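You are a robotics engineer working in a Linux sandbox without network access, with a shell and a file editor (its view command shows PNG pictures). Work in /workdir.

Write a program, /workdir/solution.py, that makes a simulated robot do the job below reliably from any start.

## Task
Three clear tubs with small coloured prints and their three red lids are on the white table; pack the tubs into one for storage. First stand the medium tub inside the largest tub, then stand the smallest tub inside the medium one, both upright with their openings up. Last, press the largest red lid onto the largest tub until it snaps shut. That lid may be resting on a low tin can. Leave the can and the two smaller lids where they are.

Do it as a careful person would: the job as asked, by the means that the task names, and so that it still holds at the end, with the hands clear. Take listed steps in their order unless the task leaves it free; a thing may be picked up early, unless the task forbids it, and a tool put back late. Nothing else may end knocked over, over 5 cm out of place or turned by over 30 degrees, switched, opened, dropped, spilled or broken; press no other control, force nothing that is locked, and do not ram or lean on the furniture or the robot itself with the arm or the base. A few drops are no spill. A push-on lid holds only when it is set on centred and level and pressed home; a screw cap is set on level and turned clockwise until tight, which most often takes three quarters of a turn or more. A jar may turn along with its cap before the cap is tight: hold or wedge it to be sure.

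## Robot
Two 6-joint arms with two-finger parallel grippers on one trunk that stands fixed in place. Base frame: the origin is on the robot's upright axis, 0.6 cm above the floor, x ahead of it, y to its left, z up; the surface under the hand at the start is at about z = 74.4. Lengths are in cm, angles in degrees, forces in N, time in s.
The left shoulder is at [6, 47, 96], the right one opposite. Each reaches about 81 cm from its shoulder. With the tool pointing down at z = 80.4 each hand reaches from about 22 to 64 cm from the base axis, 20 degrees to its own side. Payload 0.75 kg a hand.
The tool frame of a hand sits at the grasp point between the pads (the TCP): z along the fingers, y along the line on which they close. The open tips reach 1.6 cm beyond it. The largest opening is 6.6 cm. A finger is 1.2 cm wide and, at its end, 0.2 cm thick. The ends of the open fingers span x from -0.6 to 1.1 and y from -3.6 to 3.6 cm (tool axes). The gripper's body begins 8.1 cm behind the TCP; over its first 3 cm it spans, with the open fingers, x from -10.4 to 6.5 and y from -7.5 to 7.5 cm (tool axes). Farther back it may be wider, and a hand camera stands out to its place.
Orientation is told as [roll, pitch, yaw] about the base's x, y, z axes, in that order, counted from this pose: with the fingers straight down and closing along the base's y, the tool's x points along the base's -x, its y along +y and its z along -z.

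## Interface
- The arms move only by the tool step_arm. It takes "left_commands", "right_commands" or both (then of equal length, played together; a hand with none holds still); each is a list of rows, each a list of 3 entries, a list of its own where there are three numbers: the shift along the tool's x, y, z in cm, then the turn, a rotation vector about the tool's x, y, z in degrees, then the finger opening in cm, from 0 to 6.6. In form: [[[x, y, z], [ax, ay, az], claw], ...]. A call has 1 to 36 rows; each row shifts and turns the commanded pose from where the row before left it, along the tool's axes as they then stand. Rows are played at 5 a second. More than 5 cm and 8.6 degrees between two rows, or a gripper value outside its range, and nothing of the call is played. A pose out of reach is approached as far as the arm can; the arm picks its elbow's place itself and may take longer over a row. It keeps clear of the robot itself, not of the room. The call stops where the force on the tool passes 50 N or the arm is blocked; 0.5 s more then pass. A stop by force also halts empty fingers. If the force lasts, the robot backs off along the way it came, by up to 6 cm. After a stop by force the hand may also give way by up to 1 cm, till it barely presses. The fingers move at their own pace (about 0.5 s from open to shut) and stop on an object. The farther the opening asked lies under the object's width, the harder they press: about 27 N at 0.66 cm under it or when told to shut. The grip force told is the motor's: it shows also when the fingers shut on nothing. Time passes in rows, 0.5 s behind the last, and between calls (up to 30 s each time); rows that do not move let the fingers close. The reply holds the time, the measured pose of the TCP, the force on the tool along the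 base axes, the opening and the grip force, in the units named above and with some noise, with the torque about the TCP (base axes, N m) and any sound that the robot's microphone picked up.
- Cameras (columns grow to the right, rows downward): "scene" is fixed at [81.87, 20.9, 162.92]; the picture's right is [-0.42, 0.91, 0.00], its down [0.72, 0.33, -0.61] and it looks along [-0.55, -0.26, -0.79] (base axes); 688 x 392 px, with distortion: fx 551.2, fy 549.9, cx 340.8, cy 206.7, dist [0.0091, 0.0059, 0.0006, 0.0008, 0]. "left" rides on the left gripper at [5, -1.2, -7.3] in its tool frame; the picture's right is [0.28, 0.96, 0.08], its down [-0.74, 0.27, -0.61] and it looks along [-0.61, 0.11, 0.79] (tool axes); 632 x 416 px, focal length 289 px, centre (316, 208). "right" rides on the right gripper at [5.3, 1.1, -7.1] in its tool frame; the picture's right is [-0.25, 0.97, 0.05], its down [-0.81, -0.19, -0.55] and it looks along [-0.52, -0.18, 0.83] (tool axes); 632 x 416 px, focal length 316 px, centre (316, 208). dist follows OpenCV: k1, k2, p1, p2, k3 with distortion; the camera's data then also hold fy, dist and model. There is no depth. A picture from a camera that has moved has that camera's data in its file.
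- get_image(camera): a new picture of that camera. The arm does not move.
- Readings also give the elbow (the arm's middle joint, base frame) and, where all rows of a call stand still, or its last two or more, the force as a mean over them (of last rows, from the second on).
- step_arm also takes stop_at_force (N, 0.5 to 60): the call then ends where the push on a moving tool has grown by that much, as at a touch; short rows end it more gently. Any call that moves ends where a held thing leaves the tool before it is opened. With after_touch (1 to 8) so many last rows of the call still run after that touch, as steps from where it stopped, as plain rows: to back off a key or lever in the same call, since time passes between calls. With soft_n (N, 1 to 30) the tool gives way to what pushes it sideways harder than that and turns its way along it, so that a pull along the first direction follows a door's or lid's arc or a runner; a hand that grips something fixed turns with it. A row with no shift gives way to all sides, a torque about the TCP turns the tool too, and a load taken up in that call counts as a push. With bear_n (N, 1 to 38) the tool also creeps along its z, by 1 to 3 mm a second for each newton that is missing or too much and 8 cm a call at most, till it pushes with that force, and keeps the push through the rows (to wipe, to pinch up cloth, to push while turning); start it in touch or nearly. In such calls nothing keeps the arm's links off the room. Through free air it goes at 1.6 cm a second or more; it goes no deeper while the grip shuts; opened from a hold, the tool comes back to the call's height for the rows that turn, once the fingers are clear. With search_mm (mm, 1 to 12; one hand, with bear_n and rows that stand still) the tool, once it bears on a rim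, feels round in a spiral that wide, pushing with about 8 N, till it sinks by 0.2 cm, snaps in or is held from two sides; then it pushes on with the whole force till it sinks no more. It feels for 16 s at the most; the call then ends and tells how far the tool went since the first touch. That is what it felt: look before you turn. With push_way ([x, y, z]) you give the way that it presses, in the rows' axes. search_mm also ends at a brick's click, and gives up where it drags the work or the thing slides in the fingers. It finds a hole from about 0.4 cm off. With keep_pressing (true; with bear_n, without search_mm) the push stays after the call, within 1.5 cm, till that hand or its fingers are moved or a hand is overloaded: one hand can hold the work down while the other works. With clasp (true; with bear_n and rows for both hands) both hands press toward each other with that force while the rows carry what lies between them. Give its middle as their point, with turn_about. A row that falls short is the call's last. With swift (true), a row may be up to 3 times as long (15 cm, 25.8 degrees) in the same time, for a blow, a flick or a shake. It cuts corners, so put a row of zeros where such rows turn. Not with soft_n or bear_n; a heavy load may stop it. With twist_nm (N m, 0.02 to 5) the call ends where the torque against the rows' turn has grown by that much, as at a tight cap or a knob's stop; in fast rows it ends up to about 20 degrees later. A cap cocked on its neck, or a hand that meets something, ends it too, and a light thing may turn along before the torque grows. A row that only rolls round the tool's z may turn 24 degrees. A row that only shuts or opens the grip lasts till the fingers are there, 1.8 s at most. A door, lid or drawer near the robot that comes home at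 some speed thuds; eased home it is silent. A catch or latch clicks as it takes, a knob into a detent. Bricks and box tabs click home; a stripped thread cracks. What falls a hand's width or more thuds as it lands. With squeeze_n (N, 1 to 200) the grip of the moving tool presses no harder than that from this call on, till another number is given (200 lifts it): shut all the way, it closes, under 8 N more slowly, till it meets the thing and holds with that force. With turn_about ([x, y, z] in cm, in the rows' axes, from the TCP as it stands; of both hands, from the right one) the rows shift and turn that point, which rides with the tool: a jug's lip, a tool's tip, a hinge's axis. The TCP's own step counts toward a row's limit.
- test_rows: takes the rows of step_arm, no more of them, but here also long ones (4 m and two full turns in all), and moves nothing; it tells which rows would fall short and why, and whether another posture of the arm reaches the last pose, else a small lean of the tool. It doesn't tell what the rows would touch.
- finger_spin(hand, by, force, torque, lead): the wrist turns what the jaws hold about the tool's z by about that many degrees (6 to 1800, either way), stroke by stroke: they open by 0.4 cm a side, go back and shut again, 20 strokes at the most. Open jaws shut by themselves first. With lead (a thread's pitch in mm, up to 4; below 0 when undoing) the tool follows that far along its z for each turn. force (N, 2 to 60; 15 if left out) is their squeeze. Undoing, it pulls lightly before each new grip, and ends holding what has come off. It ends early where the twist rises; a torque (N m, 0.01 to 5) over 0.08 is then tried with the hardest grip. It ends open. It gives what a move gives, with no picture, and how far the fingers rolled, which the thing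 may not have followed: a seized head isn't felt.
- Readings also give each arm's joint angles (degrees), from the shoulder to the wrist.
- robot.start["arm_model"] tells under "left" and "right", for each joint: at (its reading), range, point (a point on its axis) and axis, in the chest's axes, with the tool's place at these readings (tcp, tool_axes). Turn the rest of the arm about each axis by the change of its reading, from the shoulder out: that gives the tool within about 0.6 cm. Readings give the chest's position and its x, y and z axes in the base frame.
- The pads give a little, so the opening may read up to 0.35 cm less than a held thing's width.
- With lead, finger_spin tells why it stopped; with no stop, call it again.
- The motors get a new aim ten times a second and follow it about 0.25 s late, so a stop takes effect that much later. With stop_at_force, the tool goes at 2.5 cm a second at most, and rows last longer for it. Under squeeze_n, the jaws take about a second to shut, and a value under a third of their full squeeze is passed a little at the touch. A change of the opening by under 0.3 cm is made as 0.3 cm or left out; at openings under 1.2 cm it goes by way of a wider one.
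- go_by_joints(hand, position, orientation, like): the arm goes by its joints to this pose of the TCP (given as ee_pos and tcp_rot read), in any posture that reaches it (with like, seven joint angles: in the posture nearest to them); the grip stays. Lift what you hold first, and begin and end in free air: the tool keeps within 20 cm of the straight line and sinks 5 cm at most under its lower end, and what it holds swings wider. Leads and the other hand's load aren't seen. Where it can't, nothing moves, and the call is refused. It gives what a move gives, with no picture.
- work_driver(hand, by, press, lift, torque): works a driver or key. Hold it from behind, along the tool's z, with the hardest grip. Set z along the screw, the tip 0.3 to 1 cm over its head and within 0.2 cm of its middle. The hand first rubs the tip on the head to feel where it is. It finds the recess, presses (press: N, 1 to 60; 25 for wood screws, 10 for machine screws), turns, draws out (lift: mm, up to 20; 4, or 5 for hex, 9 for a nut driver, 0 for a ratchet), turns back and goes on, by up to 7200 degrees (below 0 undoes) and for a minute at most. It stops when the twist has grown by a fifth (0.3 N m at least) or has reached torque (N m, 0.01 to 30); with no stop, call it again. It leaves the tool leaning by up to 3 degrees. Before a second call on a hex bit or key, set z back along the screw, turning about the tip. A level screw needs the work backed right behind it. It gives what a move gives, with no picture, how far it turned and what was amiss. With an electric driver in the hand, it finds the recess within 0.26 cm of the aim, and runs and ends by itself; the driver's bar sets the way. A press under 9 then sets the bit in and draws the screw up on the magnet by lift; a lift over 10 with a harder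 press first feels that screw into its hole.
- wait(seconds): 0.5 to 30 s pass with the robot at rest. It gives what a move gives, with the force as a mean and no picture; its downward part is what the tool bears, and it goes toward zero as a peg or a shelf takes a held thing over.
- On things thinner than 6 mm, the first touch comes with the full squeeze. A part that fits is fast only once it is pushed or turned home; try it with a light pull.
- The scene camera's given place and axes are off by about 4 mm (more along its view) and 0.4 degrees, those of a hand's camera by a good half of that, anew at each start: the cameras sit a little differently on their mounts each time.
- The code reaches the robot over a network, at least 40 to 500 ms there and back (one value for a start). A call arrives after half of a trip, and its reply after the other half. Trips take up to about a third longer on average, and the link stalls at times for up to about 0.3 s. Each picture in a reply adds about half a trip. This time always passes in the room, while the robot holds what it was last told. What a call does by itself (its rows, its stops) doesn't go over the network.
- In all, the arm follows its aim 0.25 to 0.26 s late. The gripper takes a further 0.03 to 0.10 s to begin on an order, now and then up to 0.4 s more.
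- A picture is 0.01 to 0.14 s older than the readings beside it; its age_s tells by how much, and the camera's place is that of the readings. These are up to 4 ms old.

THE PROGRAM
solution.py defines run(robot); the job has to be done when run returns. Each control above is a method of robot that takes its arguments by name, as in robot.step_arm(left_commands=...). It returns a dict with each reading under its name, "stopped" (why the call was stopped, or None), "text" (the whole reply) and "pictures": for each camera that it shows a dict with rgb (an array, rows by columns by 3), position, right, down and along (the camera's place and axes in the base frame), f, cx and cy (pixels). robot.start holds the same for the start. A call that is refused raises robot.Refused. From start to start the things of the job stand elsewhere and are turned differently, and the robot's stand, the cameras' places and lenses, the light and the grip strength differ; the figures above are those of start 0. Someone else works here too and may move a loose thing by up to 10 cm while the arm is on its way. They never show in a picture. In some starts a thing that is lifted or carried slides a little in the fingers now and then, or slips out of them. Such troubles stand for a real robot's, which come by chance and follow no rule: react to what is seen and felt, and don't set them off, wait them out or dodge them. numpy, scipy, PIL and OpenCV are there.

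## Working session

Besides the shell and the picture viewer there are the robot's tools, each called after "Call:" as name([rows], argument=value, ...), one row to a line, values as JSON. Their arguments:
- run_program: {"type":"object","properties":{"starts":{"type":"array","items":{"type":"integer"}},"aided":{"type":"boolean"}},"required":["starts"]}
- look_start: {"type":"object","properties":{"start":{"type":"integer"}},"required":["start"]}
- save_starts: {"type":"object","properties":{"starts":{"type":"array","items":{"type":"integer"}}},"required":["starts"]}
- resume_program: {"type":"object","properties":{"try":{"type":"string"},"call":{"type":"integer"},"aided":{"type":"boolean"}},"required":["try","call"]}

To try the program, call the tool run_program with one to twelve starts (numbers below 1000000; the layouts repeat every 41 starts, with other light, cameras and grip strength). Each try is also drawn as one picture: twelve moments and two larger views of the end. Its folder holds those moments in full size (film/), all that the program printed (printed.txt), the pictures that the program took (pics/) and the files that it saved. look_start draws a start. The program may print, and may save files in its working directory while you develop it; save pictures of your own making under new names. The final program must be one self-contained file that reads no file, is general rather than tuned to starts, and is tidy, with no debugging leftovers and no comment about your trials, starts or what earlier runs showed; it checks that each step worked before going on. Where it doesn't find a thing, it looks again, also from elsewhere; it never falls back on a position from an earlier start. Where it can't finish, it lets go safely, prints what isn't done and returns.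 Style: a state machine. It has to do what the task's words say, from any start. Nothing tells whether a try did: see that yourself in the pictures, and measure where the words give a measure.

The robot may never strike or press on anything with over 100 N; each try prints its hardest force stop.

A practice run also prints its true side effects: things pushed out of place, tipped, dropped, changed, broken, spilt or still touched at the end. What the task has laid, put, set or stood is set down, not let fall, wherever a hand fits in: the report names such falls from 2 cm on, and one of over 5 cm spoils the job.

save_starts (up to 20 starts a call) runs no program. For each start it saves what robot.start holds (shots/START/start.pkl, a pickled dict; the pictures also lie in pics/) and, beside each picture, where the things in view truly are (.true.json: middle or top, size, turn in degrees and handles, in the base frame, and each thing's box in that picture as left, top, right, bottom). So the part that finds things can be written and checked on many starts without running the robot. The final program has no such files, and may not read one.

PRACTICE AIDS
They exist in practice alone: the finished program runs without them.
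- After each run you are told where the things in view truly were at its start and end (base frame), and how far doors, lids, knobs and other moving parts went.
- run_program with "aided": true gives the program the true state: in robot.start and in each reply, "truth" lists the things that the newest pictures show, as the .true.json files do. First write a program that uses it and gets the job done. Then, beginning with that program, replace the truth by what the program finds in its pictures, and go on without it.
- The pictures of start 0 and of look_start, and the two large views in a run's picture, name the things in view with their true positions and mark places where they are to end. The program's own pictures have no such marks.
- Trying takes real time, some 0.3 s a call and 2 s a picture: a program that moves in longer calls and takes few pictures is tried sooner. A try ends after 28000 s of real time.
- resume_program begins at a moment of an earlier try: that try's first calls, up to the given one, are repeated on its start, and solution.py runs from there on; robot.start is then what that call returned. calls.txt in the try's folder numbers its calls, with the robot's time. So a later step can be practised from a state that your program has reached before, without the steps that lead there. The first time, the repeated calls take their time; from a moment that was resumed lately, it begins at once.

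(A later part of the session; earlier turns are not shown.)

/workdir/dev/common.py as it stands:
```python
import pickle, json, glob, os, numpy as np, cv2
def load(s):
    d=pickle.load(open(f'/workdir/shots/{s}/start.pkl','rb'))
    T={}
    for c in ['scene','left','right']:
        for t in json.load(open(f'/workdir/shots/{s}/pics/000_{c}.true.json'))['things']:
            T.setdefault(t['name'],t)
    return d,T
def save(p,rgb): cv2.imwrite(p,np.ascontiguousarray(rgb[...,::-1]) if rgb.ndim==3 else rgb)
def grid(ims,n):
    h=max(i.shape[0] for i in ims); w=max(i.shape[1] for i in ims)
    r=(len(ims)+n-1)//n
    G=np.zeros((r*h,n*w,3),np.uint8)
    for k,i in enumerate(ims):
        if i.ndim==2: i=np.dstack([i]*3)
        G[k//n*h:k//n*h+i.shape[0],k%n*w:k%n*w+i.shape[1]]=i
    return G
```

```bash
cd /workdir; cat src/p5_plan.py; cat dev/dbg.txt; cat dev/mk.sh
```

```text
# ------------------------------------------------------------------------------------------------
# Planning
# ------------------------------------------------------------------------------------------------

CRUISE = 9.5      # height above the table at which a carried thing's foot clears the tubs
STANDOFF = 10.0   # from how far back along the fingers a thing is looked at
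SPREAD = np.array([[0.3, 2, 0.3, 1.3], [0.3, -2, 0.3, 1.3], [0.3, 2.5, -3, 2.3], [0.3, -2.5, -3, 2.3]])  # open fingers


def fingertip(lean):
    """The lowest point between the fingertips, in tool axes, when the tool leans so far about its y."""
    return np.array([0.27 + 0.47 * np.clip(lean / 10, -1, 1), 0, 1.6])


class Hold(NamedTuple):
    """A way to hold a thing: the hand, its lean, and the thing's disc in tool axes."""
    hand: Hand
    lean: float
    disc: Disc

    @classmethod
    def at(cls, hand, lean, offset, bite):
        """The fingertips lie so far below the rim's plane, and the centre lies offset along the tool's y."""
        axis = UP @ turn("zy", 0, -lean) @ DOWN
        return cls(hand, lean, Disc(fingertip(lean) + [0, offset, 0], axis).raised(bite))

    def pose(self, disc, yaw):
        """The tool's pose, for one yaw or many, when the held thing lies at this disc."""
        level = turn("zy", 0, -self.lean) @ DOWN
        axes = swing(UP, disc.axis) @ turn("zy", yaw, 0) @ swing(level @ self.disc.axis, UP) @ level
        return Pose(disc.centre - axes @ self.disc.centre, axes)

    @property
    def side(self):
        """The sign of the tool's y on which the held thing's centre lies."""
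        return np.sign(self.disc.centre[1])

    @property
    def pinch(self):
        """The point of the rim that is between the fingers, in tool axes."""
        tip = fingertip(self.lean)
        return tip + self.disc.axis * ((self.disc.centre - tip) @ self.disc.axis)

    def inward(self, pose):
        """The level direction from the fingers to the held thing's centre."""
        return self.side * unit(pose.axes[..., 1] * [1, 1, 0])

    def aside(self, pose, distance):
        """The pose shifted toward the held thing's side, which bares what lay under that thing to the camera."""
        return pose.moved(distance * self.inward(pose))

    def viewing(self, pose, standoff):
        """The pose drawn back so that the camera has in sight what would be held at that pose."""
        return pose.moved(standoff * pose.axes @ [0.4, 0.08 * self.disc.centre[1], -1])

    def berth(self, kind, goal, yaw, rims):
        """The shift from the goal at which the tub and the outer finger have room in the rims, as low as may be."""
        rise = np.arange(0, 5, 0.25)[:, None]
        finger = np.r_[[0.75, 0.7, 1.6] + rise * [0.2, 0.42, -1], [-0.22, 0.7, 1.6] + rise * [-0.36, 0.42, -1]]
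        pose, shifts = self.pose(goal, yaw), lattice(span(0.8, 0.1), span(0.8, 0.1), np.arange(0.5, 1.25, 0.1))
        points = pose.place + (finger * [1, -self.side, 1]) @ pose.axes.T + shifts[:, None]
        room = np.min([np.minimum(
            np.where((points - disc.centre) @ disc.axis < 0.1, outer.radius - 0.15 - apart(points, disc.centre), 9).min(1),
            outer.radius - kind.radius - 0.3 - apart(goal.centre + shifts, disc.centre)) for outer, disc in rims.items()], 0)
        best = (np.minimum(room, 0.2) + 0.05 * room - 0.12 * shifts[:, 2]).argmax()
        trace('  berth', shifts[best], room[best])
        return shifts[best]

    def balls(self, kind):
        size = max(kind.height / 2, 1.5)
        ring = self.disc.raised(-kind.height / 2).centre + spokes(6, self.disc.axis) * (kind.radius + 0.7 - size)
        return np.c_[ring, np.full(6, size)]


class Transfer(NamedTuple):
    """How a thing gets from its place to a goal."""
    cost: float
    hold: Hold
    pick_yaw: float
    place_yaw: float
    goal: Disc


def peek(kind):
    """How far aside a held thing has to be for the large tub to be seen past it."""
    return kind.radius + 3.5


class Planner:
    """Chooses holds, poses and ways by their reach and their distance from everything else."""
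    LEANS = (0, 10, -10, 18, -18, 25, -25, 31, -31, -37)
    YAWS = np.arange(0.0, 360, 10)

    def __init__(self, hands, room, places):
        self.hands, self.room, self.places = hands, room, places
        self.table = TABLE
        self.shunned = []

    def shun(self, pose):
        """Make poses like this one dearer from now on."""
        self.shunned.append(pose)

    def hover(self, kind, disc):
        """The shift from a disc straight up to a thing's carrying height."""
        return max(self.table + CRUISE + kind.height - disc.centre[2], 2.5) * UP

    def lift(self, kind, disc):
        """The shift that takes a thing up from a disc, and away from the platform if that is close."""
        away = (disc.centre - np.clip(disc.centre, *Room.PLATFORM)) * [1, 1, 0]
        return self.hover(kind, disc) + unit(away) * max(kind.radius + 4 - norm(away), 0)

    def cost(self, hand, stations, load=SPREAD, handled=()):
        """What speaks against each station; the handled things are meant to be close to the fingers."""
        joints = hand.joints_at(stations)
        margin = joint_margin(joints)
        points, radii = hand.balls_at(joints, load)
        cost = self.room.crowding(points, radii) + shortfall(margin, 20, 16) + np.where(margin < 3, np.inf, 0)
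        tool = slice(0, len(HAND_BALLS) + len(load))
        cost += shortfall((apart(points, hand.shoulder) - radii)[:, tool].min(1), 12, 2)
        for kind, disc in self.places.items():
            some = slice(3, len(HAND_BALLS)) if kind in handled else tool
            beside = np.maximum(apart(points[:, some], disc.centre) - kind.radius - 0.4, 0)
            above = np.maximum(points[:, some, 2] - disc.centre[2], 0)
            cost += shortfall((np.hypot(beside, above) - radii[some]).min(1), 2, 0.8)
        return cost

    def pose_cost(self, hand, poses, load=SPREAD, handled=()):
        """For each yaw, the cost of the worst of these poses."""
        cost = np.max([self.cost(hand, hand.station_of(pose), load, handled) for pose in poses], 0)
        for other in self.shunned:
            alike = np.einsum("nij,ij->n", poses[0].axes, other.axes) > 2.3
            cost += 0.8 * alike * (apart(poses[0].place, other.place) < 12)
        return cost + 0.2 * (hand.station_of(poses[0])[:, 5] / 160) ** 2

    def transfers(self, kind, source, goal, onto_tub):
        """Ways to pinch a thing at the source and set it down at the goal, the best first."""
        options = []
        for hand in self.hands:
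            if max(apart(hand.shoulder, disc.centre) for disc in (source, goal)) > 76:
                continue
            for lean, side in lattice(self.LEANS, (1, -1)):
                hold = Hold.at(hand, lean, side * kind.radius, kind.bite)
                load, handled = hold.balls(kind), (kind, LARGE)
                pick, place = hold.pose(source, self.YAWS), hold.pose(goal, self.YAWS)
                above = place.moved(self.hover(kind, goal))
                picking = np.maximum(
                    self.pose_cost(hand, [pick.moved(self.lift(kind, source))], load, (kind,)),
                    self.pose_cost(hand, [pick, hold.viewing(pick, STANDOFF)], SPREAD, self.around(source)))
                placing = np.maximum(
                    self.pose_cost(hand, [place, above, hold.aside(above, peek(kind) * onto_tub)], load, handled),
                    self.pose_cost(hand, [hold.viewing(place, STANDOFF * onto_tub)], SPREAD, handled))
                swivel = abs(hand.station_of(pick)[:, None, 5] - hand.station_of(place)[:, 5])
                total = picking[:, None] + placing + swivel / 600 + (lean / (24 if lean > 0 else 32)) ** 2
                i, j = np.unravel_index(total.argmin(), total.shape)
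                options.append(Transfer(total[i, j], hold, self.YAWS[i], self.YAWS[j], goal))
        return sorted((o for o in options if np.isfinite(o.cost)), key=lambda o: o.cost)

    def around(self, disc):
        """The things that lie in, on or around the one at this disc."""
        return [kind for kind, other in self.places.items() if apart(other.centre, disc.centre) < LARGE.radius]

    def relays(self, kind, source, goal, taken):
        """Ways to a free spot on the table from which the goal can be served, costed for both legs."""
        spots = self.room.free_spots(kind.radius, taken)
        first, second = (min(self.hands, key=lambda h: apart(h.shoulder, disc.centre)) for disc in (source, goal))
        strain = np.maximum(abs(apart(spots, first.shoulder) - 42), abs(apart(spots, second.shoulder) - 42))
        strain += 3 * self.room.crowding(spots[:, None] + 10 * UP, 10)
        options = []
        for _ in range(min(4, len(spots))):
            spot = Disc(np.r_[spots[strain.argmin(), :2], self.table + kind.height])
            strain[apart(spots, spot.centre) < 7] += 99
            for onward in self.transfers(kind, spot, goal, True)[:1]:
                options += [o._replace(cost=o.cost + onward.cost + 3) for o in self.transfers(kind, source, spot, False)]
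        return options

    def pointings(self, disc):
        """Holds and yaws with which shut fingers point at a disc's centre, the best first."""
        options = []
        for hand in self.hands:
            for lean in (0, 6, 12, 18, 24, 30, 36):
                hold = Hold.at(hand, lean, 0, 0)
                pose = hold.pose(disc, self.YAWS)
                cost = self.pose_cost(hand, [pose, hold.viewing(pose, STANDOFF)], SPREAD, self.around(disc)) + (lean / 24) ** 2
                options.append((cost.min(), hold, self.YAWS[cost.argmin()]))
        return [option[1:] for option in sorted(options, key=lambda o: o[0]) if np.isfinite(option[0])]

    def route(self, hand, start, end, load=SPREAD):
        """Stations that lead from start to end: directly, or by a swing that is higher or nearer to the shoulder."""
        routes = [[end]]
        for rise, out in lattice((0, 5, 10, 16, 22), (0, 1, 22, 30, 38, 46, 54)):
            legs = np.array([start, start, end, end])
            legs[:, 2] = max(start[2], end[2]) + rise
            legs[1:3, 1] = (start[1], end[1])[out] if out < 2 else out
            legs[:, 1] = np.minimum(legs[:, 1], np.sqrt(max(58 ** 2 - legs[0, 2] ** 2, 1)))
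            routes += [[*legs[1:3], end], [*legs, end]]

        def dearness(stations):
            path = sweep([start, *stations])
            cost = self.cost(hand, path[1:], load)
            return cost.max() + 0.1 * cost.sum() + 0.02 * len(path)

        return min(routes, key=dearness)




# ---- development layer ----
import pickle, traceback
np.set_printoptions(precision=2, suppress=True, linewidth=250)
_LOG, _REC, _T = [], [], {}
def trace(*a, record=None):
    _LOG.append(' '.join(str(round(float(x), 2) if isinstance(x, (float, np.floating)) else x) for x in a).replace('array', '').replace('np.float64', ''))
    if record: _REC.append(record)
def TRUE(kind):
    t = _T.get(kind.name.replace(' tub', ' printed tub'))
    return '' if t is None else f"| true {t['centre'][:2]} {t['centre'][2] - t['size'][2] / 2 + kind.height:.1f} tilt {t['tilt']}"
_see, _see_held = see, see_held
def see(view, kind, guess, leeway, *a):
    d = _see(view, kind, guess, leeway, *a)
    _REC.append(('see', view.n, kind.name, tuple(guess), tuple(leeway), None, d and tuple(d), dict(_T)))
    return d
def see_held(view, kind, guess, pinch):
    d = _see_held(view, kind, guess, pinch)
    _REC.append(('see', view.n, kind.name, tuple(guess), None, pinch, d and tuple(d), dict(_T)))
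    return d
def ERR(inward): return 0
_vinit = View.__init__
def _vi(s, picture, shift=0.0):
    _vinit(s, picture, shift); s.n = sum(r[0] == 'view' for r in _REC); _REC.append(('view', dict(s.__dict__))); _LOG.append(f'  view {s.n}')
View.__init__ = _vi
class _Proxy:
    def __init__(s, r): s.r = r; s.start = r.start; s.Refused = r.Refused; s.note(r.start)
    def note(s, x):
        for t in x.get('truth') or []: _T[t['name']] = t
        extra = [l for l in x['text'].split('\n') if not l.startswith(('left_', 'right_', 'chest', 'time', 'every row')) and 'joints allow' not in l]
        if extra and not x.get('pictures'): _LOG.append('  TEXT ' + ' / '.join(extra)[:300])
        return x
    def __getattr__(s, n): return lambda **k: s.note(getattr(s.r, n)(**k))
def run(robot):
    try: MAIN(_Proxy(robot))
    except Exception: _LOG.append(traceback.format_exc()); raise
    finally: open('trace.txt', 'w').write('\n'.join(_LOG) + '\n'); pickle.dump(_REC, open('rec.pkl', 'wb'))
def MAIN(robot): Job(robot).run()
def mini(robot, side, opening=0):
    h = Hand.__new__(Hand); h.link = Link(robot); h.side = side; h.shoulder = np.array([6, 47 if side == "left" else -47, 96.]); h.camera_shift = np.zeros(3); h.opening = opening
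    h.lags = np.array([[-0.18, -2.7, -0.7, -0.1, -0.3, -0.2], [0.18, -0.1, 0.1, 0.1, 0.25, 0.2]]); h.command = h.joints + h.lags[1] * h.lag_scale(h.joints); return h
# mk.sh [extra python text]  -> development build
cd /workdir; cat src/p*.py dev/dbg.txt > solution.py; printf '%s\n' "$1" >> solution.py; python3 -c "import solution"
```

```bash
cd /workdir; cat src/p6_job.py
```

```text
# ------------------------------------------------------------------------------------------------
# The job
# ------------------------------------------------------------------------------------------------

PARKED = np.array([0.0, 24, 32, 0, 0, 0])  # station: drawn in, and higher than anything on the table
NESTED = {MEDIUM: FLOOR + MEDIUM.height - LARGE.height,  # where each rim ends, counted from the large tub's
          SMALL: 2 * FLOOR + SMALL.height - LARGE.height,
          LID: LID_RESTING}
ROUGH = Leeway(4.5, 1.3, 7.0)  # for a thing that was last seen from elsewhere
NEAR = Leeway(1.5, 0.8, 4.0)   # ... from a little farther off
CLOSE = Leeway(1.0, 0.4, 2.0)  # ... from almost here
PATIENCE = 16                  # setbacks after which the job is given up


class Job:
    """The state machine. Each state is a method that returns the next one; a Setback leads to recover.

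    begin > survey (> search) > plan (> scout) > approach > grasp > carry, and from there
      with a tub:          nest > inspect > plan
      with the lid:        lay_lid > press > finish
      for the other hand:  put_down > plan
    """

    def __init__(self, robot):
        self.link = Link(robot)
        self.hands = [Hand(self.link, side) for side in ("left", "right")]
        self.room = Room()
        self.places = {}  # kind: where it was last seen lying
        self.planner = Planner(self.hands, self.room, self.places)
        self.todo = [MEDIUM, SMALL, LID]
        self.leads, self.doubts = [], []
        self.lookouts = cycle([(hand, np.array([bearing * np.sign(hand.shoulder[1]), out, 32, 0, 0, 0]))
                               for bearing in (-60, -25, 10, 50) for out in (24, 42) for hand in self.hands])
        self.hand = self.hands[0]  # the one at work
        self.transfer = self.hold = self.source = self.inner = None
        self.table_measured = False

    def run(self):
        state, setbacks = self.begin, 0
        while state:
            trace('STATE', state.__name__, self.link.reply['time'])
            try:
                state = state()
            except (Setback, self.link.robot.Refused) as setback:
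                print(f"{state.__name__}: {setback}")
                trace('SETBACK', state.__name__, str(setback))
                setbacks += 1
                state = self.recover if setbacks < PATIENCE else self.give_up if setbacks < PATIENCE + 3 else None
        self.report()

    def report(self):
        steps = {MEDIUM: "the medium tub is not in the large one", SMALL: "the small tub is not in the medium one",
                 LID: "the large lid is not snapped on"}
        print("Not done: " + "; ".join(steps[kind] for kind in self.todo) if self.todo
              else "Done: the tubs are nested and the lid is snapped on.")

    @property
    def kind(self):
        return self.todo[0]

    # -- moving and looking --

    def travel(self, hand, station, load=SPREAD):
        route = self.planner.route(hand, hand.station, station, load)
        trace('  route', len(route), station)
        hand.follow(route)

    def park(self, but=None):
        for hand in self.hands:
            if hand is not but and stride(hand.station, PARKED) > 1:
                self.travel(hand, PARKED)

    def reach_out(self, hand, station):
        """Bring an empty hand to a station with its fingers open, the other hand being out of the way."""
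        self.park(but=hand)
        self.hand, hand.opening = hand, FINGERS_OPEN
        self.travel(hand, station)

    def point_at(self, disc):
        """Bring the better hand to look at a disc, ready to touch its centre; gives the hold and yaw for that."""
        for hold, yaw in self.planner.pointings(disc)[:4]:
            station = hold.hand.station_of(hold.viewing(hold.pose(disc, yaw), STANDOFF))
            self.park(but=hold.hand)
            if hold.hand.accepts([station]):
                self.reach_out(hold.hand, station)
                return hold, yaw
        raise Setback("no hand gets there")

    def look(self, kind, leeway, view=None):
        """Measure a thing anew with the camera of the hand at work."""
        guess = self.places.pop(kind)
        if leeway is ROUGH:
            guess = Disc(guess.centre)
            leeway = leeway._replace(depth=4.0 if kind is LID else leeway.depth + (not self.table_measured))
        disc = see(view or self.hand.view(), kind, guess, leeway)
        if disc is None:
            self.doubts.append((kind, guess.centre))
            self.planner.shun(self.hand.pose)
            raise Setback(f"the {kind.name} is not seen where it was")
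        self.places[kind] = disc
        trace('  saw', kind.name, disc.centre, np.degrees(disc.axis[:2]), TRUE(kind))
        return disc

    def check_hold(self, view=None):
        """Make sure that the thing is still between the fingers, and measure how it lies there now."""
        if self.hand.reading("width") < 0.1:
            raise Setback(f"the {self.kind.name} is not in the fingers")
        pose, planned = self.hand.pose, self.transfer.hold
        disc = see_held(view or self.hand.view(), self.kind, pose.to_base(planned.disc), pose.place + pose.axes @ planned.pinch)
        trace('  held', None if disc is None else (pose.to_tool(disc).centre - planned.disc.centre, np.degrees(pose.to_tool(disc).axis - planned.disc.axis)), TRUE(self.kind))
        if disc is not None:
            self.hold = planned._replace(disc=pose.to_tool(disc))

    def let_go(self, opening, rest):
        """Open the fingers a little and draw them up off the rim, seeing that the thing stays where it is to rest."""
        hand, kind, held, low = self.hand, self.kind, self.hold.disc, self.hand.pose
        hand.grip(opening)
        self.hold = None
        for _ in range(4):
            hand.glide(low.moved(3 * UP), 0.2)
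            view = hand.view()
            stays = see(view, kind, rest, Leeway(1.2, 0.5, 5.0))
            trace('  stays', stays and stays.centre - rest.centre, 'follows', see(view, kind, hand.pose.to_base(held), Leeway(0.8, 0.7, 10.0)) is not None, TRUE(kind))
            if stays or not see(view, kind, hand.pose.to_base(held), Leeway(0.8, 0.7, 10.0)):
                return
            hand.glide(low.moved(0.5 * UP), 0.2, touching=True)
            hand.wriggle()
        raise Setback(f"the {kind.name} clings to a finger")

    def set_down(self, disc, yaw):
        """Lower the held thing from above a disc onto it, and let go."""
        self.hand.glide(self.hold.pose(disc.raised(0.5), yaw), 0.3, touching=True)
        self.places[self.kind] = disc
        self.let_go(2.0, disc)

    def get_clear(self):
        """Set back what the hand at work still holds, and raise it off the things."""
        hand = self.hand
        for each in self.hands:
            if not each.anchored:
                each.anchor()
        if self.hold and hand.reading("width") > 0.1:
            kind, yaw = self.kind, self.transfer.pick_yaw
            hand.glide(hand.pose.moved(self.planner.hover(kind, hand.pose.to_base(self.hold.disc))), 0.3)
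            above = self.hold.pose(self.source, yaw).moved(self.planner.lift(kind, self.source))
            self.travel(hand, hand.station_of(above), self.hold.balls(kind))
            self.check_hold()
            self.set_down(self.source, yaw)
        self.hold = None
        if hand.pose.place[2] < TABLE + 14:
            hand.grip(max(hand.opening, 1.5))
            hand.glide(hand.pose.moved(5 * UP), 0.3)

    def adopt_leads(self):
        """Give each missing thing its best lead that no other thing takes; tells whether the next step can start."""
        def worth(lead):
            return lead.score - 0.25 * sum(k is lead.kind and apart(c, lead.centre) < 3 for k, c in self.doubts)

        for lead in sorted(self.leads, key=worth, reverse=True):
            wanted = lead.kind in (LARGE, *self.todo) and lead.kind not in self.places and worth(lead) > 0.7
            if wanted and all(LID in (kind, lead.kind) or apart(disc.centre, lead.centre) > kind.radius + 2
                              for kind, disc in self.places.items()):
                self.places[lead.kind] = Disc(lead.centre + (self.planner.table - TABLE) * UP)
                trace('  lead', lead.kind.name, lead.centre, worth(lead), TRUE(lead.kind))
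        self.room.measure(self.places)
        return LARGE in self.places and self.kind in self.places

    # -- states --

    def begin(self):
        self.get_clear()
        return self.survey

    def survey(self):
        """Look at the whole table with the arms out of the way."""
        self.park()
        pictures = [self.link.picture("scene")] + [self.link.robot.start["pictures"]["scene"]] * (not self.leads)
        self.leads = []
        for view in map(View, pictures):
            ground = find_ground(view)
            if ground:
                self.room.carve(view, ground)
            self.leads += [*tub_leads(view, ground), *lid_leads(view)]
        return self.plan if self.adopt_leads() else self.search

    def search(self):
        """Look for what the fixed camera does not show from high over the table, with the hands' cameras."""
        for hand, station in islice(self.lookouts, 16):
            self.reach_out(hand, station)
            view = hand.view()
            self.leads += [*tub_leads(view), *lid_leads(view)]
            if self.adopt_leads():
                return self.plan
        self.doubts.clear()
        raise Setback(f"the {(self.kind if LARGE in self.places else LARGE).name} is nowhere to be seen")

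    def plan(self):
        """Choose the hand, the hold and the goal for the next thing."""
        kind, planner = self.kind, self.planner
        if kind not in self.places or LARGE not in self.places:
            return self.survey
        source, goal = Disc(self.places[kind].centre), Disc(self.places[LARGE].centre).raised(NESTED[kind])
        options = planner.transfers(kind, source, goal, True)
        if not options or options[0].cost > 4:
            taken = [lead.centre for lead in self.leads if lead.kind is LID] + [d.centre for d in self.places.values()]
            options = sorted(options + planner.relays(kind, source, goal, taken), key=lambda o: o.cost)
        for option in options[:6]:
            hold, pick = option.hold, option.hold.pose(source, option.pick_yaw)
            self.park(but=hold.hand)
            trace('  option', hold.hand.side, option.cost, hold.lean, hold.disc.centre, hold.hand.station_of(pick), option.goal.centre)
            if hold.hand.accepts([hold.hand.station_of(pose) for pose in (hold.viewing(pick, STANDOFF), pick.moved(-0.5 * UP))]):
                self.transfer = option
                return self.scout if option.goal is goal else self.approach
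        del self.places[kind]
        self.doubts.append((kind, source.centre))
        raise Setback(f"no hand can bring the {kind.name} to the large tub")

    def scout(self):
        """Measure the large tub with the empty hand from the posture in which the load will hide most of it."""
        hold, goal, yaw = self.transfer.hold, self.transfer.goal, self.transfer.place_yaw
        self.reach_out(hold.hand, hold.hand.station_of(hold.viewing(hold.pose(goal, yaw), STANDOFF)))
        rim = self.look(LARGE, ROUGH)
        if apart(rim.centre, goal.centre) > 2.5:
            return self.plan
        self.hand.glide(hold.viewing(hold.pose(rim.raised(2), yaw), 5))
        self.transfer = self.transfer._replace(goal=self.look(LARGE, NEAR).raised(NESTED[self.kind]))
        return self.approach

    def approach(self):
        """Come down over the thing's rim, looking again at each stage."""
        kind, hold, yaw = self.kind, self.transfer.hold, self.transfer.pick_yaw
        hand = hold.hand
        self.reach_out(hand, hand.station_of(hold.viewing(hold.pose(Disc(self.places[kind].centre), yaw), STANDOFF)))
        disc = self.look(kind, ROUGH)
        hand.glide(hold.viewing(hold.pose(disc.raised(2), yaw), 4))
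        disc = self.look(kind, NEAR)
        hand.opening = kind.opening
        hand.glide(hold.pose(disc.raised(2.5), yaw), 0.4)
        self.source = self.look(kind, CLOSE)
        return self.grasp

    def grasp(self):
        """Pinch the rim and lift the thing."""
        kind, hand = self.kind, self.hand
        pose = self.transfer.hold.pose(self.source.raised(2.5), self.transfer.pick_yaw).moved(-2.5 * UP)
        if kind is LID:
            hand.glide(pose.moved(-0.2 * UP), 0.15, touching=True)
            hand.relax()
            trace('  touch', hand.pose.place - pose.place)
        else:
            self.planner.table, self.table_measured = self.source.centre[2] - kind.height, True
            hand.glide(pose, 0.25, touching=True)
        if hand.pose.place[2] > pose.place[2] + 0.6:
            raise Setback(f"the fingers do not get down over the {kind.name}")
        hand.grip(0.0)
        if not 0.1 < hand.reading("width") < 1.2:
            raise Setback(f"the fingers missed the rim of the {kind.name}")
        self.hold = self.transfer.hold
        del self.places[kind]
        hand.glide(pose.moved(self.planner.lift(kind, self.source)), 0.5)
        self.check_hold()
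        return self.carry

    def carry(self):
        """Take the thing to beside the large tub, or to over its spot on the table."""
        kind, hold, goal = self.kind, self.hold, self.transfer.goal
        above = hold.pose(goal, self.transfer.place_yaw).moved(self.planner.hover(kind, goal))
        onto_tub = apart(goal.centre, self.places[LARGE].centre) < LARGE.radius
        self.travel(self.hand, self.hand.station_of(hold.aside(above, peek(kind) * onto_tub)), hold.balls(kind))
        view = self.hand.view()
        self.check_hold(view)
        if not onto_tub:
            return self.put_down
        self.look(LARGE, Leeway(2.0, 0.6, 2.0), view)
        return self.lay_lid if kind is LID else self.nest

    def put_down(self):
        """Set the thing down where the other hand can take it."""
        self.set_down(self.transfer.goal, self.transfer.place_yaw)
        return self.plan

    def nest(self):
        """Lower the tub into the large one, off centre by the room that the outer finger needs."""
        kind, hand, yaw = self.kind, self.hand, self.transfer.place_yaw
        entry = kind.height + 1.5
        hand.glide(self.hold.aside(self.hold.pose(self.places[LARGE].raised(entry), yaw), peek(kind) - 1))
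        view = hand.view()
        self.check_hold(view)
        mouth = self.look(LARGE, CLOSE, view)
        rims = {LARGE: mouth}
        if kind is SMALL:
            guess = mouth.raised(NESTED[MEDIUM]).moved(self.inner)
            rims[MEDIUM] = see(view, MEDIUM, guess, CLOSE._replace(depth=0.25)) or guess
            mouth = rims[MEDIUM].raised(-NESTED[MEDIUM])
        hand.glide(self.hold.aside(self.hold.pose(mouth.raised(entry), yaw), 0.4), 0.4)
        view = hand.view()
        self.check_hold(view)
        trace('  above', TRUE(LARGE), (see(view, LARGE, rims[LARGE], CLOSE) or Disc(0 * UP)).centre - rims[LARGE].centre)
        shift = self.hold.berth(kind, mouth.raised(NESTED[kind]), yaw, rims)
        top = self.hold.pose(mouth.raised(entry), yaw).moved(shift * [1, 1, 0])
        drop = entry - NESTED[kind] - shift[2]
        hand.settle(top.moved(-0.7 * UP), 0.3, 2)
        hand.glide(top.moved((1.8 - drop) * UP), 0.3, touching=True)
        trace('  mid', self.check_hold(), TRUE(LARGE))
        hand.glide(top.moved(-drop * UP), 0.2, touching=True)
        trace('  low', hand.pose.place - top.place + drop * UP, self.check_hold(), TRUE(LARGE))
        self.let_go(1.0, mouth.raised(NESTED[kind]))
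        return self.inspect

    def inspect(self):
        """See that the tub stands level on the bottom of the one around it."""
        self.hand.opening = FINGERS_OPEN
        self.hand.glide(self.transfer.hold.viewing(self.hand.pose, 6))
        view = self.hand.view()
        guess = self.look(LARGE, NEAR._replace(reach=2.5), view).raised(NESTED[self.kind])
        disc = see(view, self.kind, guess, Leeway(1.8, 0.5, 4))
        trace('  inside', None if disc is None else (disc.centre - guess.centre, angle(disc.axis, guess.axis)), TRUE(self.kind))
        if disc is None:
            raise Setback(f"the {self.kind.name} is not seen inside the large tub")
        self.inner = (disc.centre - guess.centre) * [1, 1, 0]
        self.todo.pop(0)
        return self.plan

    def lay_lid(self):
        """Hook the slanted lid's far edge over the rim, which centres it, and lower it like a hinged one."""
        hand, yaw = self.hand, self.transfer.place_yaw
        for aside in (8.0, 5.5):
            hand.glide(self.hold.aside(self.hold.pose(self.places[LARGE].raised(2.6), yaw), aside), 0.3)
            view = hand.view()
            self.check_hold(view)
            rim = self.look(LARGE, Leeway(0.8, 0.3, 1.0), view)
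        seated = self.hold.pose(rim.raised(LID_RESTING), yaw)
        inward = self.hold.inward(seated)
        hinge = rim.centre + LARGE.radius * unit(inward - rim.axis * (inward @ rim.axis))

        def slanted(slant, beyond, height):
            tip = Rot.from_rotvec(slant * np.cross(UP, inward), degrees=True).as_matrix()
            return Pose(hinge + tip @ (seated.place - hinge) + beyond * inward + height * UP + ERR(inward), tip @ seated.axes)

        hand.glide(slanted(9, 1.2, 1.3), 0.3)
        hand.settle(slanted(9, 1.2, 0.9), 0.2, 3)
        hand.glide(slanted(9, 1.0, -0.3), 0.12, touching=True)
        trace('  down', self.check_hold(), TRUE(LARGE))
        hand.glide(slanted(9, -0.4, -0.3), 0.08, touching=True)
        trace('  hooked', self.check_hold(), TRUE(LARGE))
        hand.glide(slanted(5, -0.5, -0.35), 0.08, touching=True)
        trace('  lowered', self.check_hold(), TRUE(LARGE))
        self.places[LARGE] = rim.moved(-0.5 * inward)
        self.places[LID] = self.places[LARGE].raised(LID_RESTING)
        self.let_go(1.8, self.places[LID])
        trace('  LAID', hand.view() and TRUE(LID), TRUE(LARGE))
        return self.press

    def press(self):
        """Push the lid's middle straight down with shut fingers, harder and harder, until it snaps."""
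        hold, yaw = self.point_at(Disc(self.places[LID].centre))
        hand, snaps = self.hand, self.link.snaps
        before = self.look(LID, ROUGH)
        hand.opening = 0.0
        hand.glide(hold.pose(before.raised(1.5), yaw), 0.4)
        hand.glide(hold.pose(before.raised(-LID.bite), yaw), 0.2, touching=True)
        rest, touch, per_newton = hand.command, hand.pose, hand.yielding(1)
        for force in range(6, 60, 4):
            hand.play([rest + force * per_newton] * 2)
            trace('  press', force, hand.pose.place - touch.place, hand.reading('contact_force'), hand.command - hand.joints, per_newton * 10, self.link.snaps)
            if self.link.snaps > snaps or hand.reading("contact_force")[2] > 42:
                break
        trace('  pressed', hand.view() and TRUE(LID), TRUE(LARGE))
        hand.play([(rest + hand.command) / 2, rest])
        hand.glide(touch.moved(2 * UP), 0.3)
        hand.opening = FINGERS_OPEN
        hand.glide(hold.viewing(hold.pose(before, yaw), STANDOFF))
        after = self.look(LID, NEAR._replace(reach=3.0))
        trace('  AFTER', after.centre - before.centre, np.degrees(after.axis - before.axis), self.link.snaps)
        if self.link.snaps == snaps:
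            raise Setback("the lid does not snap")
        self.todo.pop(0)
        return self.finish

    def finish(self):
        self.park()

    def recover(self):
        """Get the hand clear and start the step afresh."""
        self.get_clear()
        return self.plan

    def give_up(self):
        self.get_clear()
        return self.finish


def run(robot):
    Job(robot).run()
```

```bash
cd /workdir; ls; ls runs 2>/dev/null | tail -20; python3 dev/sm.py 019; cat dev/sm.py; cat dev/c4.py; cat dev/ld.py; cat dev/ed.py
```

```text
dev
pics
runs
shots
solution.py
src
start0
013_start10
013_start3
014_start0
014_start1
014_start10
014_start12
014_start3
014_start5
015_start5
016_start5
017_start5
018_start5
019_start0
019_start10
019_start12
019_start2
019_start3
019_start5
019_start7
019_start8
019_start0 |r10(0.3) !!8:approach medium tub is not seen where it was!! |r18(0.6) |r10(0.5) |l0(3.7) put_down stays@41:TT |r10(0.6) stays@54:TT LAID@55(-0.1,0.1,0.8,t0) F26:snap1 => Done: th
019_start2 |r-37(2.0) |r-37(2.3) stays@28:TT |l-31(1.7) stays@42:TT LAID@43(-0.2,0.2,1.0,t2) !!44:press left arm stopped in row 2 (left hand): force on tool passed its limit!! !!45:scout large tub is not seen where it was!! search !!62:search large tub is nowhere to be seen!! search !!79:search large tub is nowhere to be seen!! => Not done
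019_start3 |l18(0.7) |l0(0.6) |l0(0.0) stays@42:TT LAID@43(-0.2,-0.1,0.9,t3) F18:snap1 => Done: th
019_start5 |r0(0.6) !!8:grasp right arm stopped in row 6 (right hand): held thing left tool!! |r0(0.3) |r0(0.4) |r0(0.4) !!42:carry large tub is not seen where it was!! stays@44:TT |r0(0.5) !!54:lay_lid large tub is not seen where it was!! stays@56:TT |r10(1.0) LAID@71(0.0,0.0,0.7,t0) F18:snap1 => Done: th
019_start7 !!4:scout large tub is not seen where it was!! |r18(0.8) |r10(0.2) !!23:grasp right arm stopped in row 8 (right hand): held thing left tool!! |r10(0.2) !!29:grasp right arm stopped in row 8 (right hand): held thing left tool!! search |r-25(2.1) !!34:approach small tub is not seen where it was!! => Not done
019_start8 |r10(0.2) !!7:approach medium tub is not seen where it was!! |r10(0.3) |r10(0.8) stays@33:TT |l0(0.0) LAID@48(0.1,0.2,0.9,t3) F22:snap1 => Done: th
019_start10 |r10(0.3) |r10(0.9) |l18(0.8) LAID@43(0.2,0.0,0.9,t3) F18:snap1 => Done: th
019_start12 |r10(4.8) put_down |l25(1.3) |l-25(1.2) stays@34:TT |l25(1.3) LAID@49(0.1,0.1,0.9,t1) F22:snap1 => Done: th
import sys,glob,re,ast
# one-line-ish summaries of runs
for d in sorted(glob.glob(f'/workdir/runs/{sys.argv[1]}*'),key=lambda d:(d.split('_')[0],int(d.split('start')[1]))):
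    L=open(d+'/trace.txt').read().split('\n');o=[];n=0;last=''
    tr=lambda l:[(ast.literal_eval(a),float(b),int(c)) for a,b,c in re.findall(r'true (\[.*?\]) ([\d.]+) tilt (\d+)',l)]
    for l in L:
        w=l.split()
        if not w: continue
        if w[0]=='view': n=int(w[1])
        elif w[0]=='option': last=f'{w[1][0]}{w[3]}({float(w[2]):.1f})'
        elif l.startswith('STATE approach'): o.append('|'+last)
        elif l.startswith(('STATE search','STATE put_down','STATE nudge','STATE right')): o.append(w[1])
        elif w[0]=='SETBACK': o.append(f'!!{n}:'+' '.join(w[1:]).replace('the ','').split(';')[0][:75]+'!!')
        elif w[0] in('LAID','NUDGED'):
            t=tr(l)
            if len(t)==2: o.append(f'{w[0]}@{n}({t[0][0][0]-t[1][0][0]:.1f},{t[0][0][1]-t[1][0][1]:.1f},{t[0][1]-t[1][1]:.1f},t{t[0][2]})')
        elif w[0]=='press': f=w[1]
        elif w[0]=='AFTER': o.append(f'F{f}:snap{w[-1]}')
        elif w[0]=='stays' and ('None' in l or 'follows True' in l): o.append(f'stays@{n}:'+str('None' not in l)[0]+str('follows True' in l)[0])
        elif 'heard' in l and 'snap' not in l: o.append(f'{n}:'+l.split('heard:')[1][:12])
        elif w[0]=='Traceback': o.append('CRASH '+L[-3])
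    print(d.split('/')[-1],' '.join(o),'=>',open(d+'/printed.txt').read().strip().split('\n')[-1][:8])
from ld import *
# c4.py run first last [scale cols]: recorded results (green), guesses (cyan) on enhanced views
def enh(v):
    gr=v.rgb.astype(np.float32);p=np.percentile(gr,90);return np.clip((gr-cv2.medianBlur(v.rgb,21))*2.5*200/p+gr*160/p,0,255).astype(np.uint8)
def dots(i,v,k,d,col,sc=1):
    for p in v.project(d[0]+spokes(48,d[1])*(6 if k is LID else k.radius)): cv2.circle(i,tuple(np.clip((p+.5)*sc-.5,-99,9999).round().astype(int).tolist()),1,col,-1)
def recs(run):
    R=pickle.load(open(f'/workdir/runs/{run}/rec.pkl','rb'));V=[]
    for r in R:
        if r[0]=='view': v=View.__new__(View);v.__dict__.update(r[1]);V.append(v)
    return R,V
K={k.name:k for k in NAME}
if __name__=='__main__':
  ims=[];sc=float(sys.argv[1]);cols=int(sys.argv[2])
  for a in sys.argv[3:]:
    run,ns=a.split(':');R,V=recs(run)
    for n in [x for p in ns.split(',') for x in range(int(p.split('-')[0]),int(p.split('-')[-1])+1)]:
        v=V[n];i=cv2.resize(enh(v),None,fx=sc,fy=sc,interpolation=cv2.INTER_AREA)
        for r in R:
            if r[0]=='see' and r[1]==n: dots(i,v,K[r[2]],r[6] or r[3],(0,200,0) if r[6] else (255,160,0),sc)
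        cv2.putText(i,f'{run[4:]}:{n}',(4,i.shape[0]-6),0,.5,(0,255,0));ims.append(i)
  save('t.png',grid(ims,cols))
import sys,glob,time
from common import *
np.set_printoptions(precision=2,suppress=True,linewidth=200)
VERB=[False]
def trace(*a,record=None):
    if VERB[0]: print(*[round(float(x),2) if isinstance(x,(float,np.floating)) else x for x in a])
for f in sorted(glob.glob('/workdir/src/p*.py')): exec(compile(open(f).read(),f,'exec'))
NAME={LARGE:'large printed tub',MEDIUM:'medium printed tub',SMALL:'small printed tub',LID:'large lid'}
LAY=pickle.load(open('/workdir/dev/lay.pkl','rb'))
def true_top(T,k):
    t=T[NAME[k]];return np.r_[t['centre'][:2],t['centre'][2]-t['size'][2]/2+k.height]
def sub(f,*pairs):
    f=f if '/' in f else '/workdir/src/'+f
    s=open(f).read()
    for a,b in pairs:
        assert s.count(a)>=1,(f,a)
        s=s.replace(a,b)
    open(f,'w').write(s)
def block(f,a,b,new):
    f=f if '/' in f else '/workdir/src/'+f
    s=open(f).read();i=s.index(a);j=s.index(b,i+1);open(f,'w').write(s[:i]+new+s[j:])
```

```bash
cd /workdir; grep -n -A75 "STATE lay_lid" runs/019_start2/trace.txt | grep -v "cand\|found" | cut -c1-260
```

```text
268:STATE lay_lid 118.0
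269-  move left [56.9   3.85 85.25] err [-0.    0.14 -0.17] lag [-0.29 -3.43  0.5  -0.39 -0.83  0.52] way [-1. -1.  1. -1. -1.  1.] F [ 26.3 -19.4  -5.8] w 0.7 j4 51
270-  view 37
273-  held (([0.22, 0.1 , 0.05]), ([0.8 , 0.72, 0.49])) | true [62.2, 6.2] 83.9 tilt 0
276-  saw large tub [55.22  1.69 81.99] [-1.35  0.39] | true [55.3, 1.8] 81.7 tilt 0
277-  move left [54.7   2.58 85.44] err [0.06 0.13 0.  ] lag [-0.39 -3.11  0.05  0.36 -0.36 -0.75] way [-1. -1.  1.  1. -1. -1.] F [ 25.7 -20.5  -4.7] w 0.7 j4 56
278-  view 38
281-  held (([0.21, 0.11, 0.03]), ([0.5 , 0.76, 0.31])) | true [60.1, 4.9] 84.2 tilt 1
284-  saw large tub [55.2   1.64 82.1 ] [-1.37  0.41] | true [55.3, 1.8] 81.7 tilt 0
285-  move left [51.04  0.48 86.91] err [-0.25  0.08  0.13] lag [-0.14 -2.71 -0.67 -0.78  0.31  0.22] way [-1. -1.  0. -1.  1. -1.] F [ 21.5 -17.9  -4.9] w 0.7 j4 57
286-  move left [51.55  0.34 86.56] err [ 0.26 -0.06  0.18] lag [ 0.03 -0.27 -0.92 -0.25 -0.39 -0.01] way [ 1.  1. -1. -1. -1.  1.] F [-20.6  16.1   1.5] w 0.7 j4 57
287-  move left [51.01  0.72 85.94] err [-0.28  0.32 -0.44] lag [-0.29 -2.83 -0.56  0.17  0.11 -0.49] way [-1. -1.  1.  1.  1. -1.] F [ 24.9 -19.8  -4.4] w 0.7 j4 57
288-  move left [51.26  0.15 86.46] err [-0.03 -0.25  0.08] lag [ 0.   -0.02 -1.53 -0.35  0.55 -0.03] way [-1.  1. -1. -1. -1. -1.] F [ 1.8 -0.7  2.8] w 0.7 j4 57
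289-  move left [50.96  0.35 84.98] err [-0.15  0.05 -0.2 ] lag [ 0.11  0.15 -1.08 -0.16  0.67 -0.39] way [ 0.  1.  1. -1. -1.  1.] F [-4.6  2.   4.3] w 0.7 j4 58
290-  view 39
293-  held (([ 0.25,  0.08, -0.1 ]), ([0.74, 1.85, 0.49])) | true [56.1, 2.5] 83.1 tilt 7
294-  down None | true [55.3, 1.8] 81.7 tilt 0
295-  move left [50.04 -0.17 85.06] err [ 0.14  0.23 -0.12] lag [-0.34 -2.93 -0.15 -0.   -0.22 -0.57] way [-1. -1.  1.  1. -1. -1.] F [ 24.4 -19.   -4.9] w 0.7 j4 60
296-  view 40
299-  held (([ 0.37,  0.11, -0.17]), ([0.74, 2.84, 0.54])) | true [55.2, 2.0] 83.3 tilt 5
300-  hooked None | true [55.2, 1.8] 81.7 tilt 0
301-  move left [49.77 -0.22 83.96] err [ 0.13  0.33 -0.4 ] lag [-0.39 -2.68 -0.31 -0.   -0.12 -0.3 ] way [-1. -1.  1.  1. -1. -1.] F [ 8.8 -6.4 -6.3] w 0.7 j4 62
302-  view 41
305-  held (([ 0.35,  0.11, -0.01]), ([-1.26,  1.33, -0.72])) | true [55.0, 2.1] 82.8 tilt 3
306-  lowered None | true [55.2, 1.8] 81.7 tilt 0
307-  grip 1.8 [49.7  -0.29 83.98] w 1.82 0.1
308-  move left [49.87 -0.21 86.95] err [ 0.1   0.01 -0.01] lag [-0.01 -2.87 -1.35  0.19  0.51 -0.64] way [ 0. -1. -1.  1.  1. -1.] F [-1.4  1.3 -8.8] w 1.82 j4 61
309-  view 42
317-  stays [0.31 0.3  0.22] follows True | true [55.0, 2.0] 82.7 tilt 2
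318-  view 43
319-  LAID | true [55.0, 2.0] 82.7 tilt 2 | true [55.2, 1.8] 81.7 tilt 0
320-STATE press 138.7
321-  route 1 [-44.3   48.17  12.62   0.   -30.     4.3 ]
322-  move left [48.06  7.18 91.06] err [-0.08  0.24 -0.25] lag [-0.27 -2.58 -0.35 -0.13 -0.47  0.34] way [-1. -1.  1. -1. -1.  1.] F [10.6 -9.6 -4.6] w 6.59 j4 81
323-  view 44
326-  saw large lid [54.85  1.5  83.16] [-2.42  1.43] | true [55.0, 2.0] 82.7 tilt 2
327-  move left [54.66  1.79 86.23] err [ 0.07  0.11 -0.17] lag [-0.05 -0.32 -1.16  0.16  0.17  0.08] way [ 1.  1. -1.  0.  1.  1.] F [-15.1  12.4   2.4] w 0.0 j4 56
328-  move left [54.81  1.73 84.33] err [ 0.14  0.1  -0.07] lag [-0.18 -0.4  -0.02 -0.02 -0.39  0.09] way [-1.  1.  1.  1. -1. -1.] F [ 2.  -2.   5.3] w 0.0 j4 56
329-  press 6 [ 0.06 -0.02 -0.04] [-1.9  2.7 13. ] [-0.18  1.03 -0.04 -0.21  0.77 -0.02] [ 0.    2.2   0.79 -0.04  0.48  0.  ] 0
330-  press 10 [ 0.05 -0.03 -0.05] [ 3.9 -5.5 17.3] [-0.18  1.9   0.26 -0.15  0.98  0.01] [ 0.    2.2   0.79 -0.04  0.48  0.  ] 0
331-  press 14 [ 0.04 -0.02 -0.07] [ 0.8 -1.2 21. ] [-0.18  2.8   0.5  -0.17  1.23  0.02] [ 0.    2.2   0.79 -0.04  0.48  0.  ] 0
332-  press 18 [ 0.03 -0.01 -0.09] [ 0.6 -0.1 25.7] [-0.18  3.7   0.74 -0.19  1.48  0.02] [ 0.    2.2   0.79 -0.04  0.48  0.  ] 0
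333-  press 22 [ 0.04 -0.01 -0.11] [ 16.7 -16.   32.6] [-0.17  4.54  1.08 -0.29  1.68  0.01] [ 0.    2.2   0.79 -0.04  0.48  0.  ] 0
334-  press 26 [ 0.03 -0.01 -0.13] [ 4.5 -5.  37.2] [-0.22  5.43  1.34 -0.02  1.94 -0.33] [ 0.    2.2   0.79 -0.04  0.48  0.  ] 0
335-  press 30 [ 0.03  0.   -0.14] [ 2.8 -2.2 41.4] [-0.19  6.25  1.78 -0.21  1.95 -0.01] [ 0.    2.2   0.79 -0.04  0.48  0.  ] 0
336-  TEXT stops so far: 1, the hardest at 50 N / stopped in row 2 (left hand): the force on the tool passed its limit at 50 N (the readings are from after the stop); the commanded pose is now the measured one
337-SETBACK press the left arm stopped in row 2 (left hand): the force on the tool passed its limit at 50 N (the readings are from after the stop); the commanded pose is now the measured one
338-STATE recover 158.3
339-  TEXT stops so far: 1, the hardest at 50 N
340-  TEXT stops so far: 1, the hardest at 50 N
341-  grip 1.5 [54.59  2.02 84.3 ] w 1.5 0.0
342-  TEXT stops so far: 1, the hardest at 50 N
343-  move left [54.74  1.91 89.33] err [ 0.15 -0.11  0.03] lag [ 0.07 -3.71  0.33 -0.62 -0.89  0.59] way [ 0. -1. -1. -1.  1.  1.] F [-1.8  1.1 -8.6] w 1.5 j4 53
```

```bash
cd /workdir; ls runs/019_start2 runs/019_start2/film; cat runs/019_start2/calls.txt | tail -80 | head -50
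```

```text
runs/019_start2:
calls.txt
film
film.png
pics
printed.txt
rec.pkl
solution.py
trace.txt

runs/019_start2/film:
00_0s.png
01_20s.png
02_43s.png
03_61s.png
04_85s.png
05_110s.png
06_139s.png
07_174s.png
08_225s.png
09_267s.png
10_318s.png
11_397s.png
143 221.9 s step_arm
144 224.9 s step_arm
145 225.0 s get_image
146 228.7 s step_arm
147 231.7 s step_arm
148 231.8 s get_image
149 235.6 s step_arm
150 237.0 s step_arm
151 237.1 s get_image
152 239.2 s step_arm
153 240.4 s step_arm
154 240.5 s get_image
155 242.3 s step_arm
156 244.7 s step_arm
157 244.8 s get_image
158 247.9 s step_arm
159 250.5 s step_arm
160 250.6 s get_image
161 253.6 s step_arm
162 256.7 s step_arm
163 256.7 s get_image
164 260.4 s step_arm
165 263.4 s step_arm
166 263.5 s get_image
167 267.1 s step_arm
168 271.6 s step_arm
169 271.6 s get_image
170 276.7 s step_arm
171 281.2 s step_arm
172 281.2 s get_image
173 286.3 s step_arm
174 286.4 s get_image
175 290.6 s step_arm
176 290.7 s get_image
177 294.8 s step_arm
178 298.2 s step_arm
179 298.3 s get_image
180 302.2 s step_arm
181 307.2 s step_arm
182 307.3 s get_image
183 313.0 s step_arm
184 318.1 s step_arm
185 318.1 s get_image
186 323.9 s step_arm
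187 325.9 s step_arm
188 326.0 s get_image
189 328.7 s step_arm
190 330.7 s step_arm
191 330.8 s get_image
192 333.5 s step_arm
```

```bash
cd /workdir; awk '$2>115 && $2<165' runs/019_start2/calls.txt | tr '\n' ';'; echo; for s in 0 3 5 8 10 12; do echo "== $s"; grep -A70 "STATE lay_lid" runs/019_start$s/trace.txt | grep "held\|down\|hooked\|lowered\|LAID" | tail -7 | sed 's/held.*|/held/' | tr '\n' ' ' ; echo; done; cat shots/0/pics/*scene*.true.json | head -c 1500
```

```text
83 115.1 s step_arm;84 115.2 s get_image;85 118.0 s step_arm;86 118.1 s get_image;87 119.8 s step_arm;88 119.8 s get_image;89 121.5 s step_arm;90 121.6 s get_image;91 124.5 s step_arm;92 125.5 s step_arm;93 126.4 s step_arm;94 127.4 s step_arm;95 129.0 s step_arm;96 129.1 s get_image;97 131.5 s step_arm;98 131.6 s get_image;99 135.2 s step_arm;100 135.3 s get_image;101 136.8 s step_arm;102 138.7 s step_arm;103 138.8 s get_image;104 139.1 s get_image;105 139.2 s test_rows;106 145.0 s step_arm;107 145.3 s get_image;108 148.8 s step_arm;109 150.3 s step_arm;110 151.3 s step_arm;111 152.3 s step_arm;112 153.3 s step_arm;113 154.2 s step_arm;114 155.2 s step_arm;115 156.2 s step_arm;116 157.2 s step_arm;117 158.3 s step_arm;118 159.1 s go_by_joints;119 160.3 s step_arm;120 162.5 s step_arm;121 162.8 s test_rows;
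== 0
  held true [52.5, -10.4] 82.7 tilt 8   down None | true [52.1, -9.4] 81.0 tilt 0   held true [51.9, -9.3] 82.5 tilt 7   hooked None | true [51.9, -9.2] 81.0 tilt 0   held true [51.8, -9.1] 82.2 tilt 3   lowered None | true [51.9, -9.2] 81.0 tilt 0   LAID | true [51.8, -9.1] 81.8 tilt 0 | true [51.9, -9.2] 81.0 tilt 0 
== 3
  held true [40.3, 15.3] 82.2 tilt 9   down None | true [41.2, 16.0] 80.7 tilt 0   held true [41.1, 16.4] 82.2 tilt 8   hooked None | true [41.5, 16.5] 80.7 tilt 0   held true [41.3, 16.4] 82.1 tilt 4   lowered None | true [41.5, 16.6] 80.7 tilt 0   LAID | true [41.3, 16.5] 81.6 tilt 3 | true [41.5, 16.6] 80.7 tilt 0 
== 5
  held true [54.3, -56.0] 85.2 tilt 2   held true [51.5, -52.5] 84.1 tilt 11   down None | true [50.9, -51.4] 82.5 tilt 0   held true [50.7, -51.4] 84.3 tilt 10   hooked None | true [50.7, -51.2] 82.5 tilt 0   held true [50.5, -51.2] 83.8 tilt 6   lowered None | true [50.5, -51.2] 82.5 tilt 0 
== 8
  held true [35.5, 5.0] 83.9 tilt 8   down None | true [34.8, 4.1] 82.5 tilt 0   held true [34.4, 4.2] 84.2 tilt 7   hooked None | true [34.5, 4.0] 82.5 tilt 0   held true [34.3, 4.3] 83.6 tilt 1   lowered None | true [34.2, 4.1] 82.5 tilt 0   LAID | true [34.3, 4.3] 83.4 tilt 3 | true [34.2, 4.1] 82.5 tilt 0 
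== 10
  held true [40.5, -5.7] 84.2 tilt 3   held true [43.9, -2.8] 83.1 tilt 7   down None | true [44.8, -2.0] 81.3 tilt 0   held true [45.0, -2.0] 83.2 tilt 7   hooked None | true [44.8, -2.0] 81.3 tilt 0   held true [45.0, -2.0] 82.7 tilt 2   lowered None | true [44.8, -2.0] 81.3 tilt 0 
== 12
  held true [57.7, 8.4] 84.3 tilt 2   held true [60.3, 12.5] 83.4 tilt 7   down None | true [61.0, 13.5] 81.8 tilt 0   held true [61.1, 13.4] 84.0 tilt 6   hooked None | true [61.0, 13.5] 81.8 tilt 0   held true [61.1, 13.6] 83.3 tilt 2   lowered None | true [61.0, 13.5] 81.8 tilt 0 
{"time_s": 0.0, "things": [{"name": "medium printed tub", "centre": [53.4, -27.1, 77.1], "size": [9.6, 9.6, 5.6], "yaw": -178.0, "tilt": 0, "foot_top_z": [74.3, 79.9], "box": [125, 263, 188, 325]}, {"name": "tub large", "top": [52.1, -9.4, 74.6], "size": [9.1, 9.1], "yaw": 138.0}, {"name": "small printed tub", "centre": [35.5, -19.8, 76.5], "size": [7.3, 7.3, 4.4], "yaw": -49.0, "tilt": 0, "foot_top_z": [74.3, 78.7], "box": [227, 212, 268, 255]}, {"name": "tub medium", "top": [53.4, -27.1, 74.6], "size": [7.6, 7.6], "yaw": -178.0}, {"name": "large printed tub", "centre": [52.1, -9.4, 77.7], "size": [11.5, 11.5, 6.8], "yaw": 138.0, "tilt": 0, "foot_top_z": [74.3, 81.1], "box": [212, 286, 284, 365]}, {"name": "large lid", "centre": [40.4, 25.3, 78.3], "size": [12.1, 12.1, 1.0], "yaw": -70.0, "tilt": 0, "foot_top_z": [77.8, 78.8], "box": [436, 313, 513, 387]}, {"name": "small lid", "centre": [67.0, -14.1, 74.8], "size": [7.9, 7.9, 1.0], "yaw": -123.0, "tilt": 0, "foot_top_z": [74.3, 75.3], "box": [152, 378, 205, 415]}, {"name": "porridge oats box", "centre": [61.4, -49.8, 85.6], "size": [15.0, 7.0, 22.5], "yaw": -40.0, "tilt": 0, "foot_top_z": [74.4, 96.8], "box": [-30, 187, 76, 322]}, {"name": "medium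 lid", "centre": [69.3, -33.7, 74.8], "size": [10.2, 10.2, 1.0], "yaw": -102.0, "tilt": 0, "foot_top_z": [74.3, 75.3], "box": [37, 335, 104, 398]}]}
```

```bash
cd /workdir; sh dev/mk.sh '
def MAIN(robot):
    hand = mini(robot, "left")
    hand.anchored = False
    hand.command = hand.joints + np.array([-0.18, -0.4,  -0.02, -0.02, -0.39,  0.09])
    touch, per = hand.pose, hand.yielding(1)
    def show(tag):
        hand.view(); print(tag, hand.pose.place - touch.place, hand.reading("contact_force"), TRUE(LID), TRUE(LARGE), hand.link.snaps)
    show("start")
    hand.lags = hand.lags + 6 * per / hand.lag_scale(hand.joints)
    for a in range(0, 900, 60):
        r = min(0.3 + a / 500, 0.9)
        hand.glide(touch.moved(r * np.array([np.cos(np.radians(a + 90)), np.sin(np.radians(a + 90)), 0])), 0.1, touching=True)
        show(a)
'
```

```text
(no output)
```

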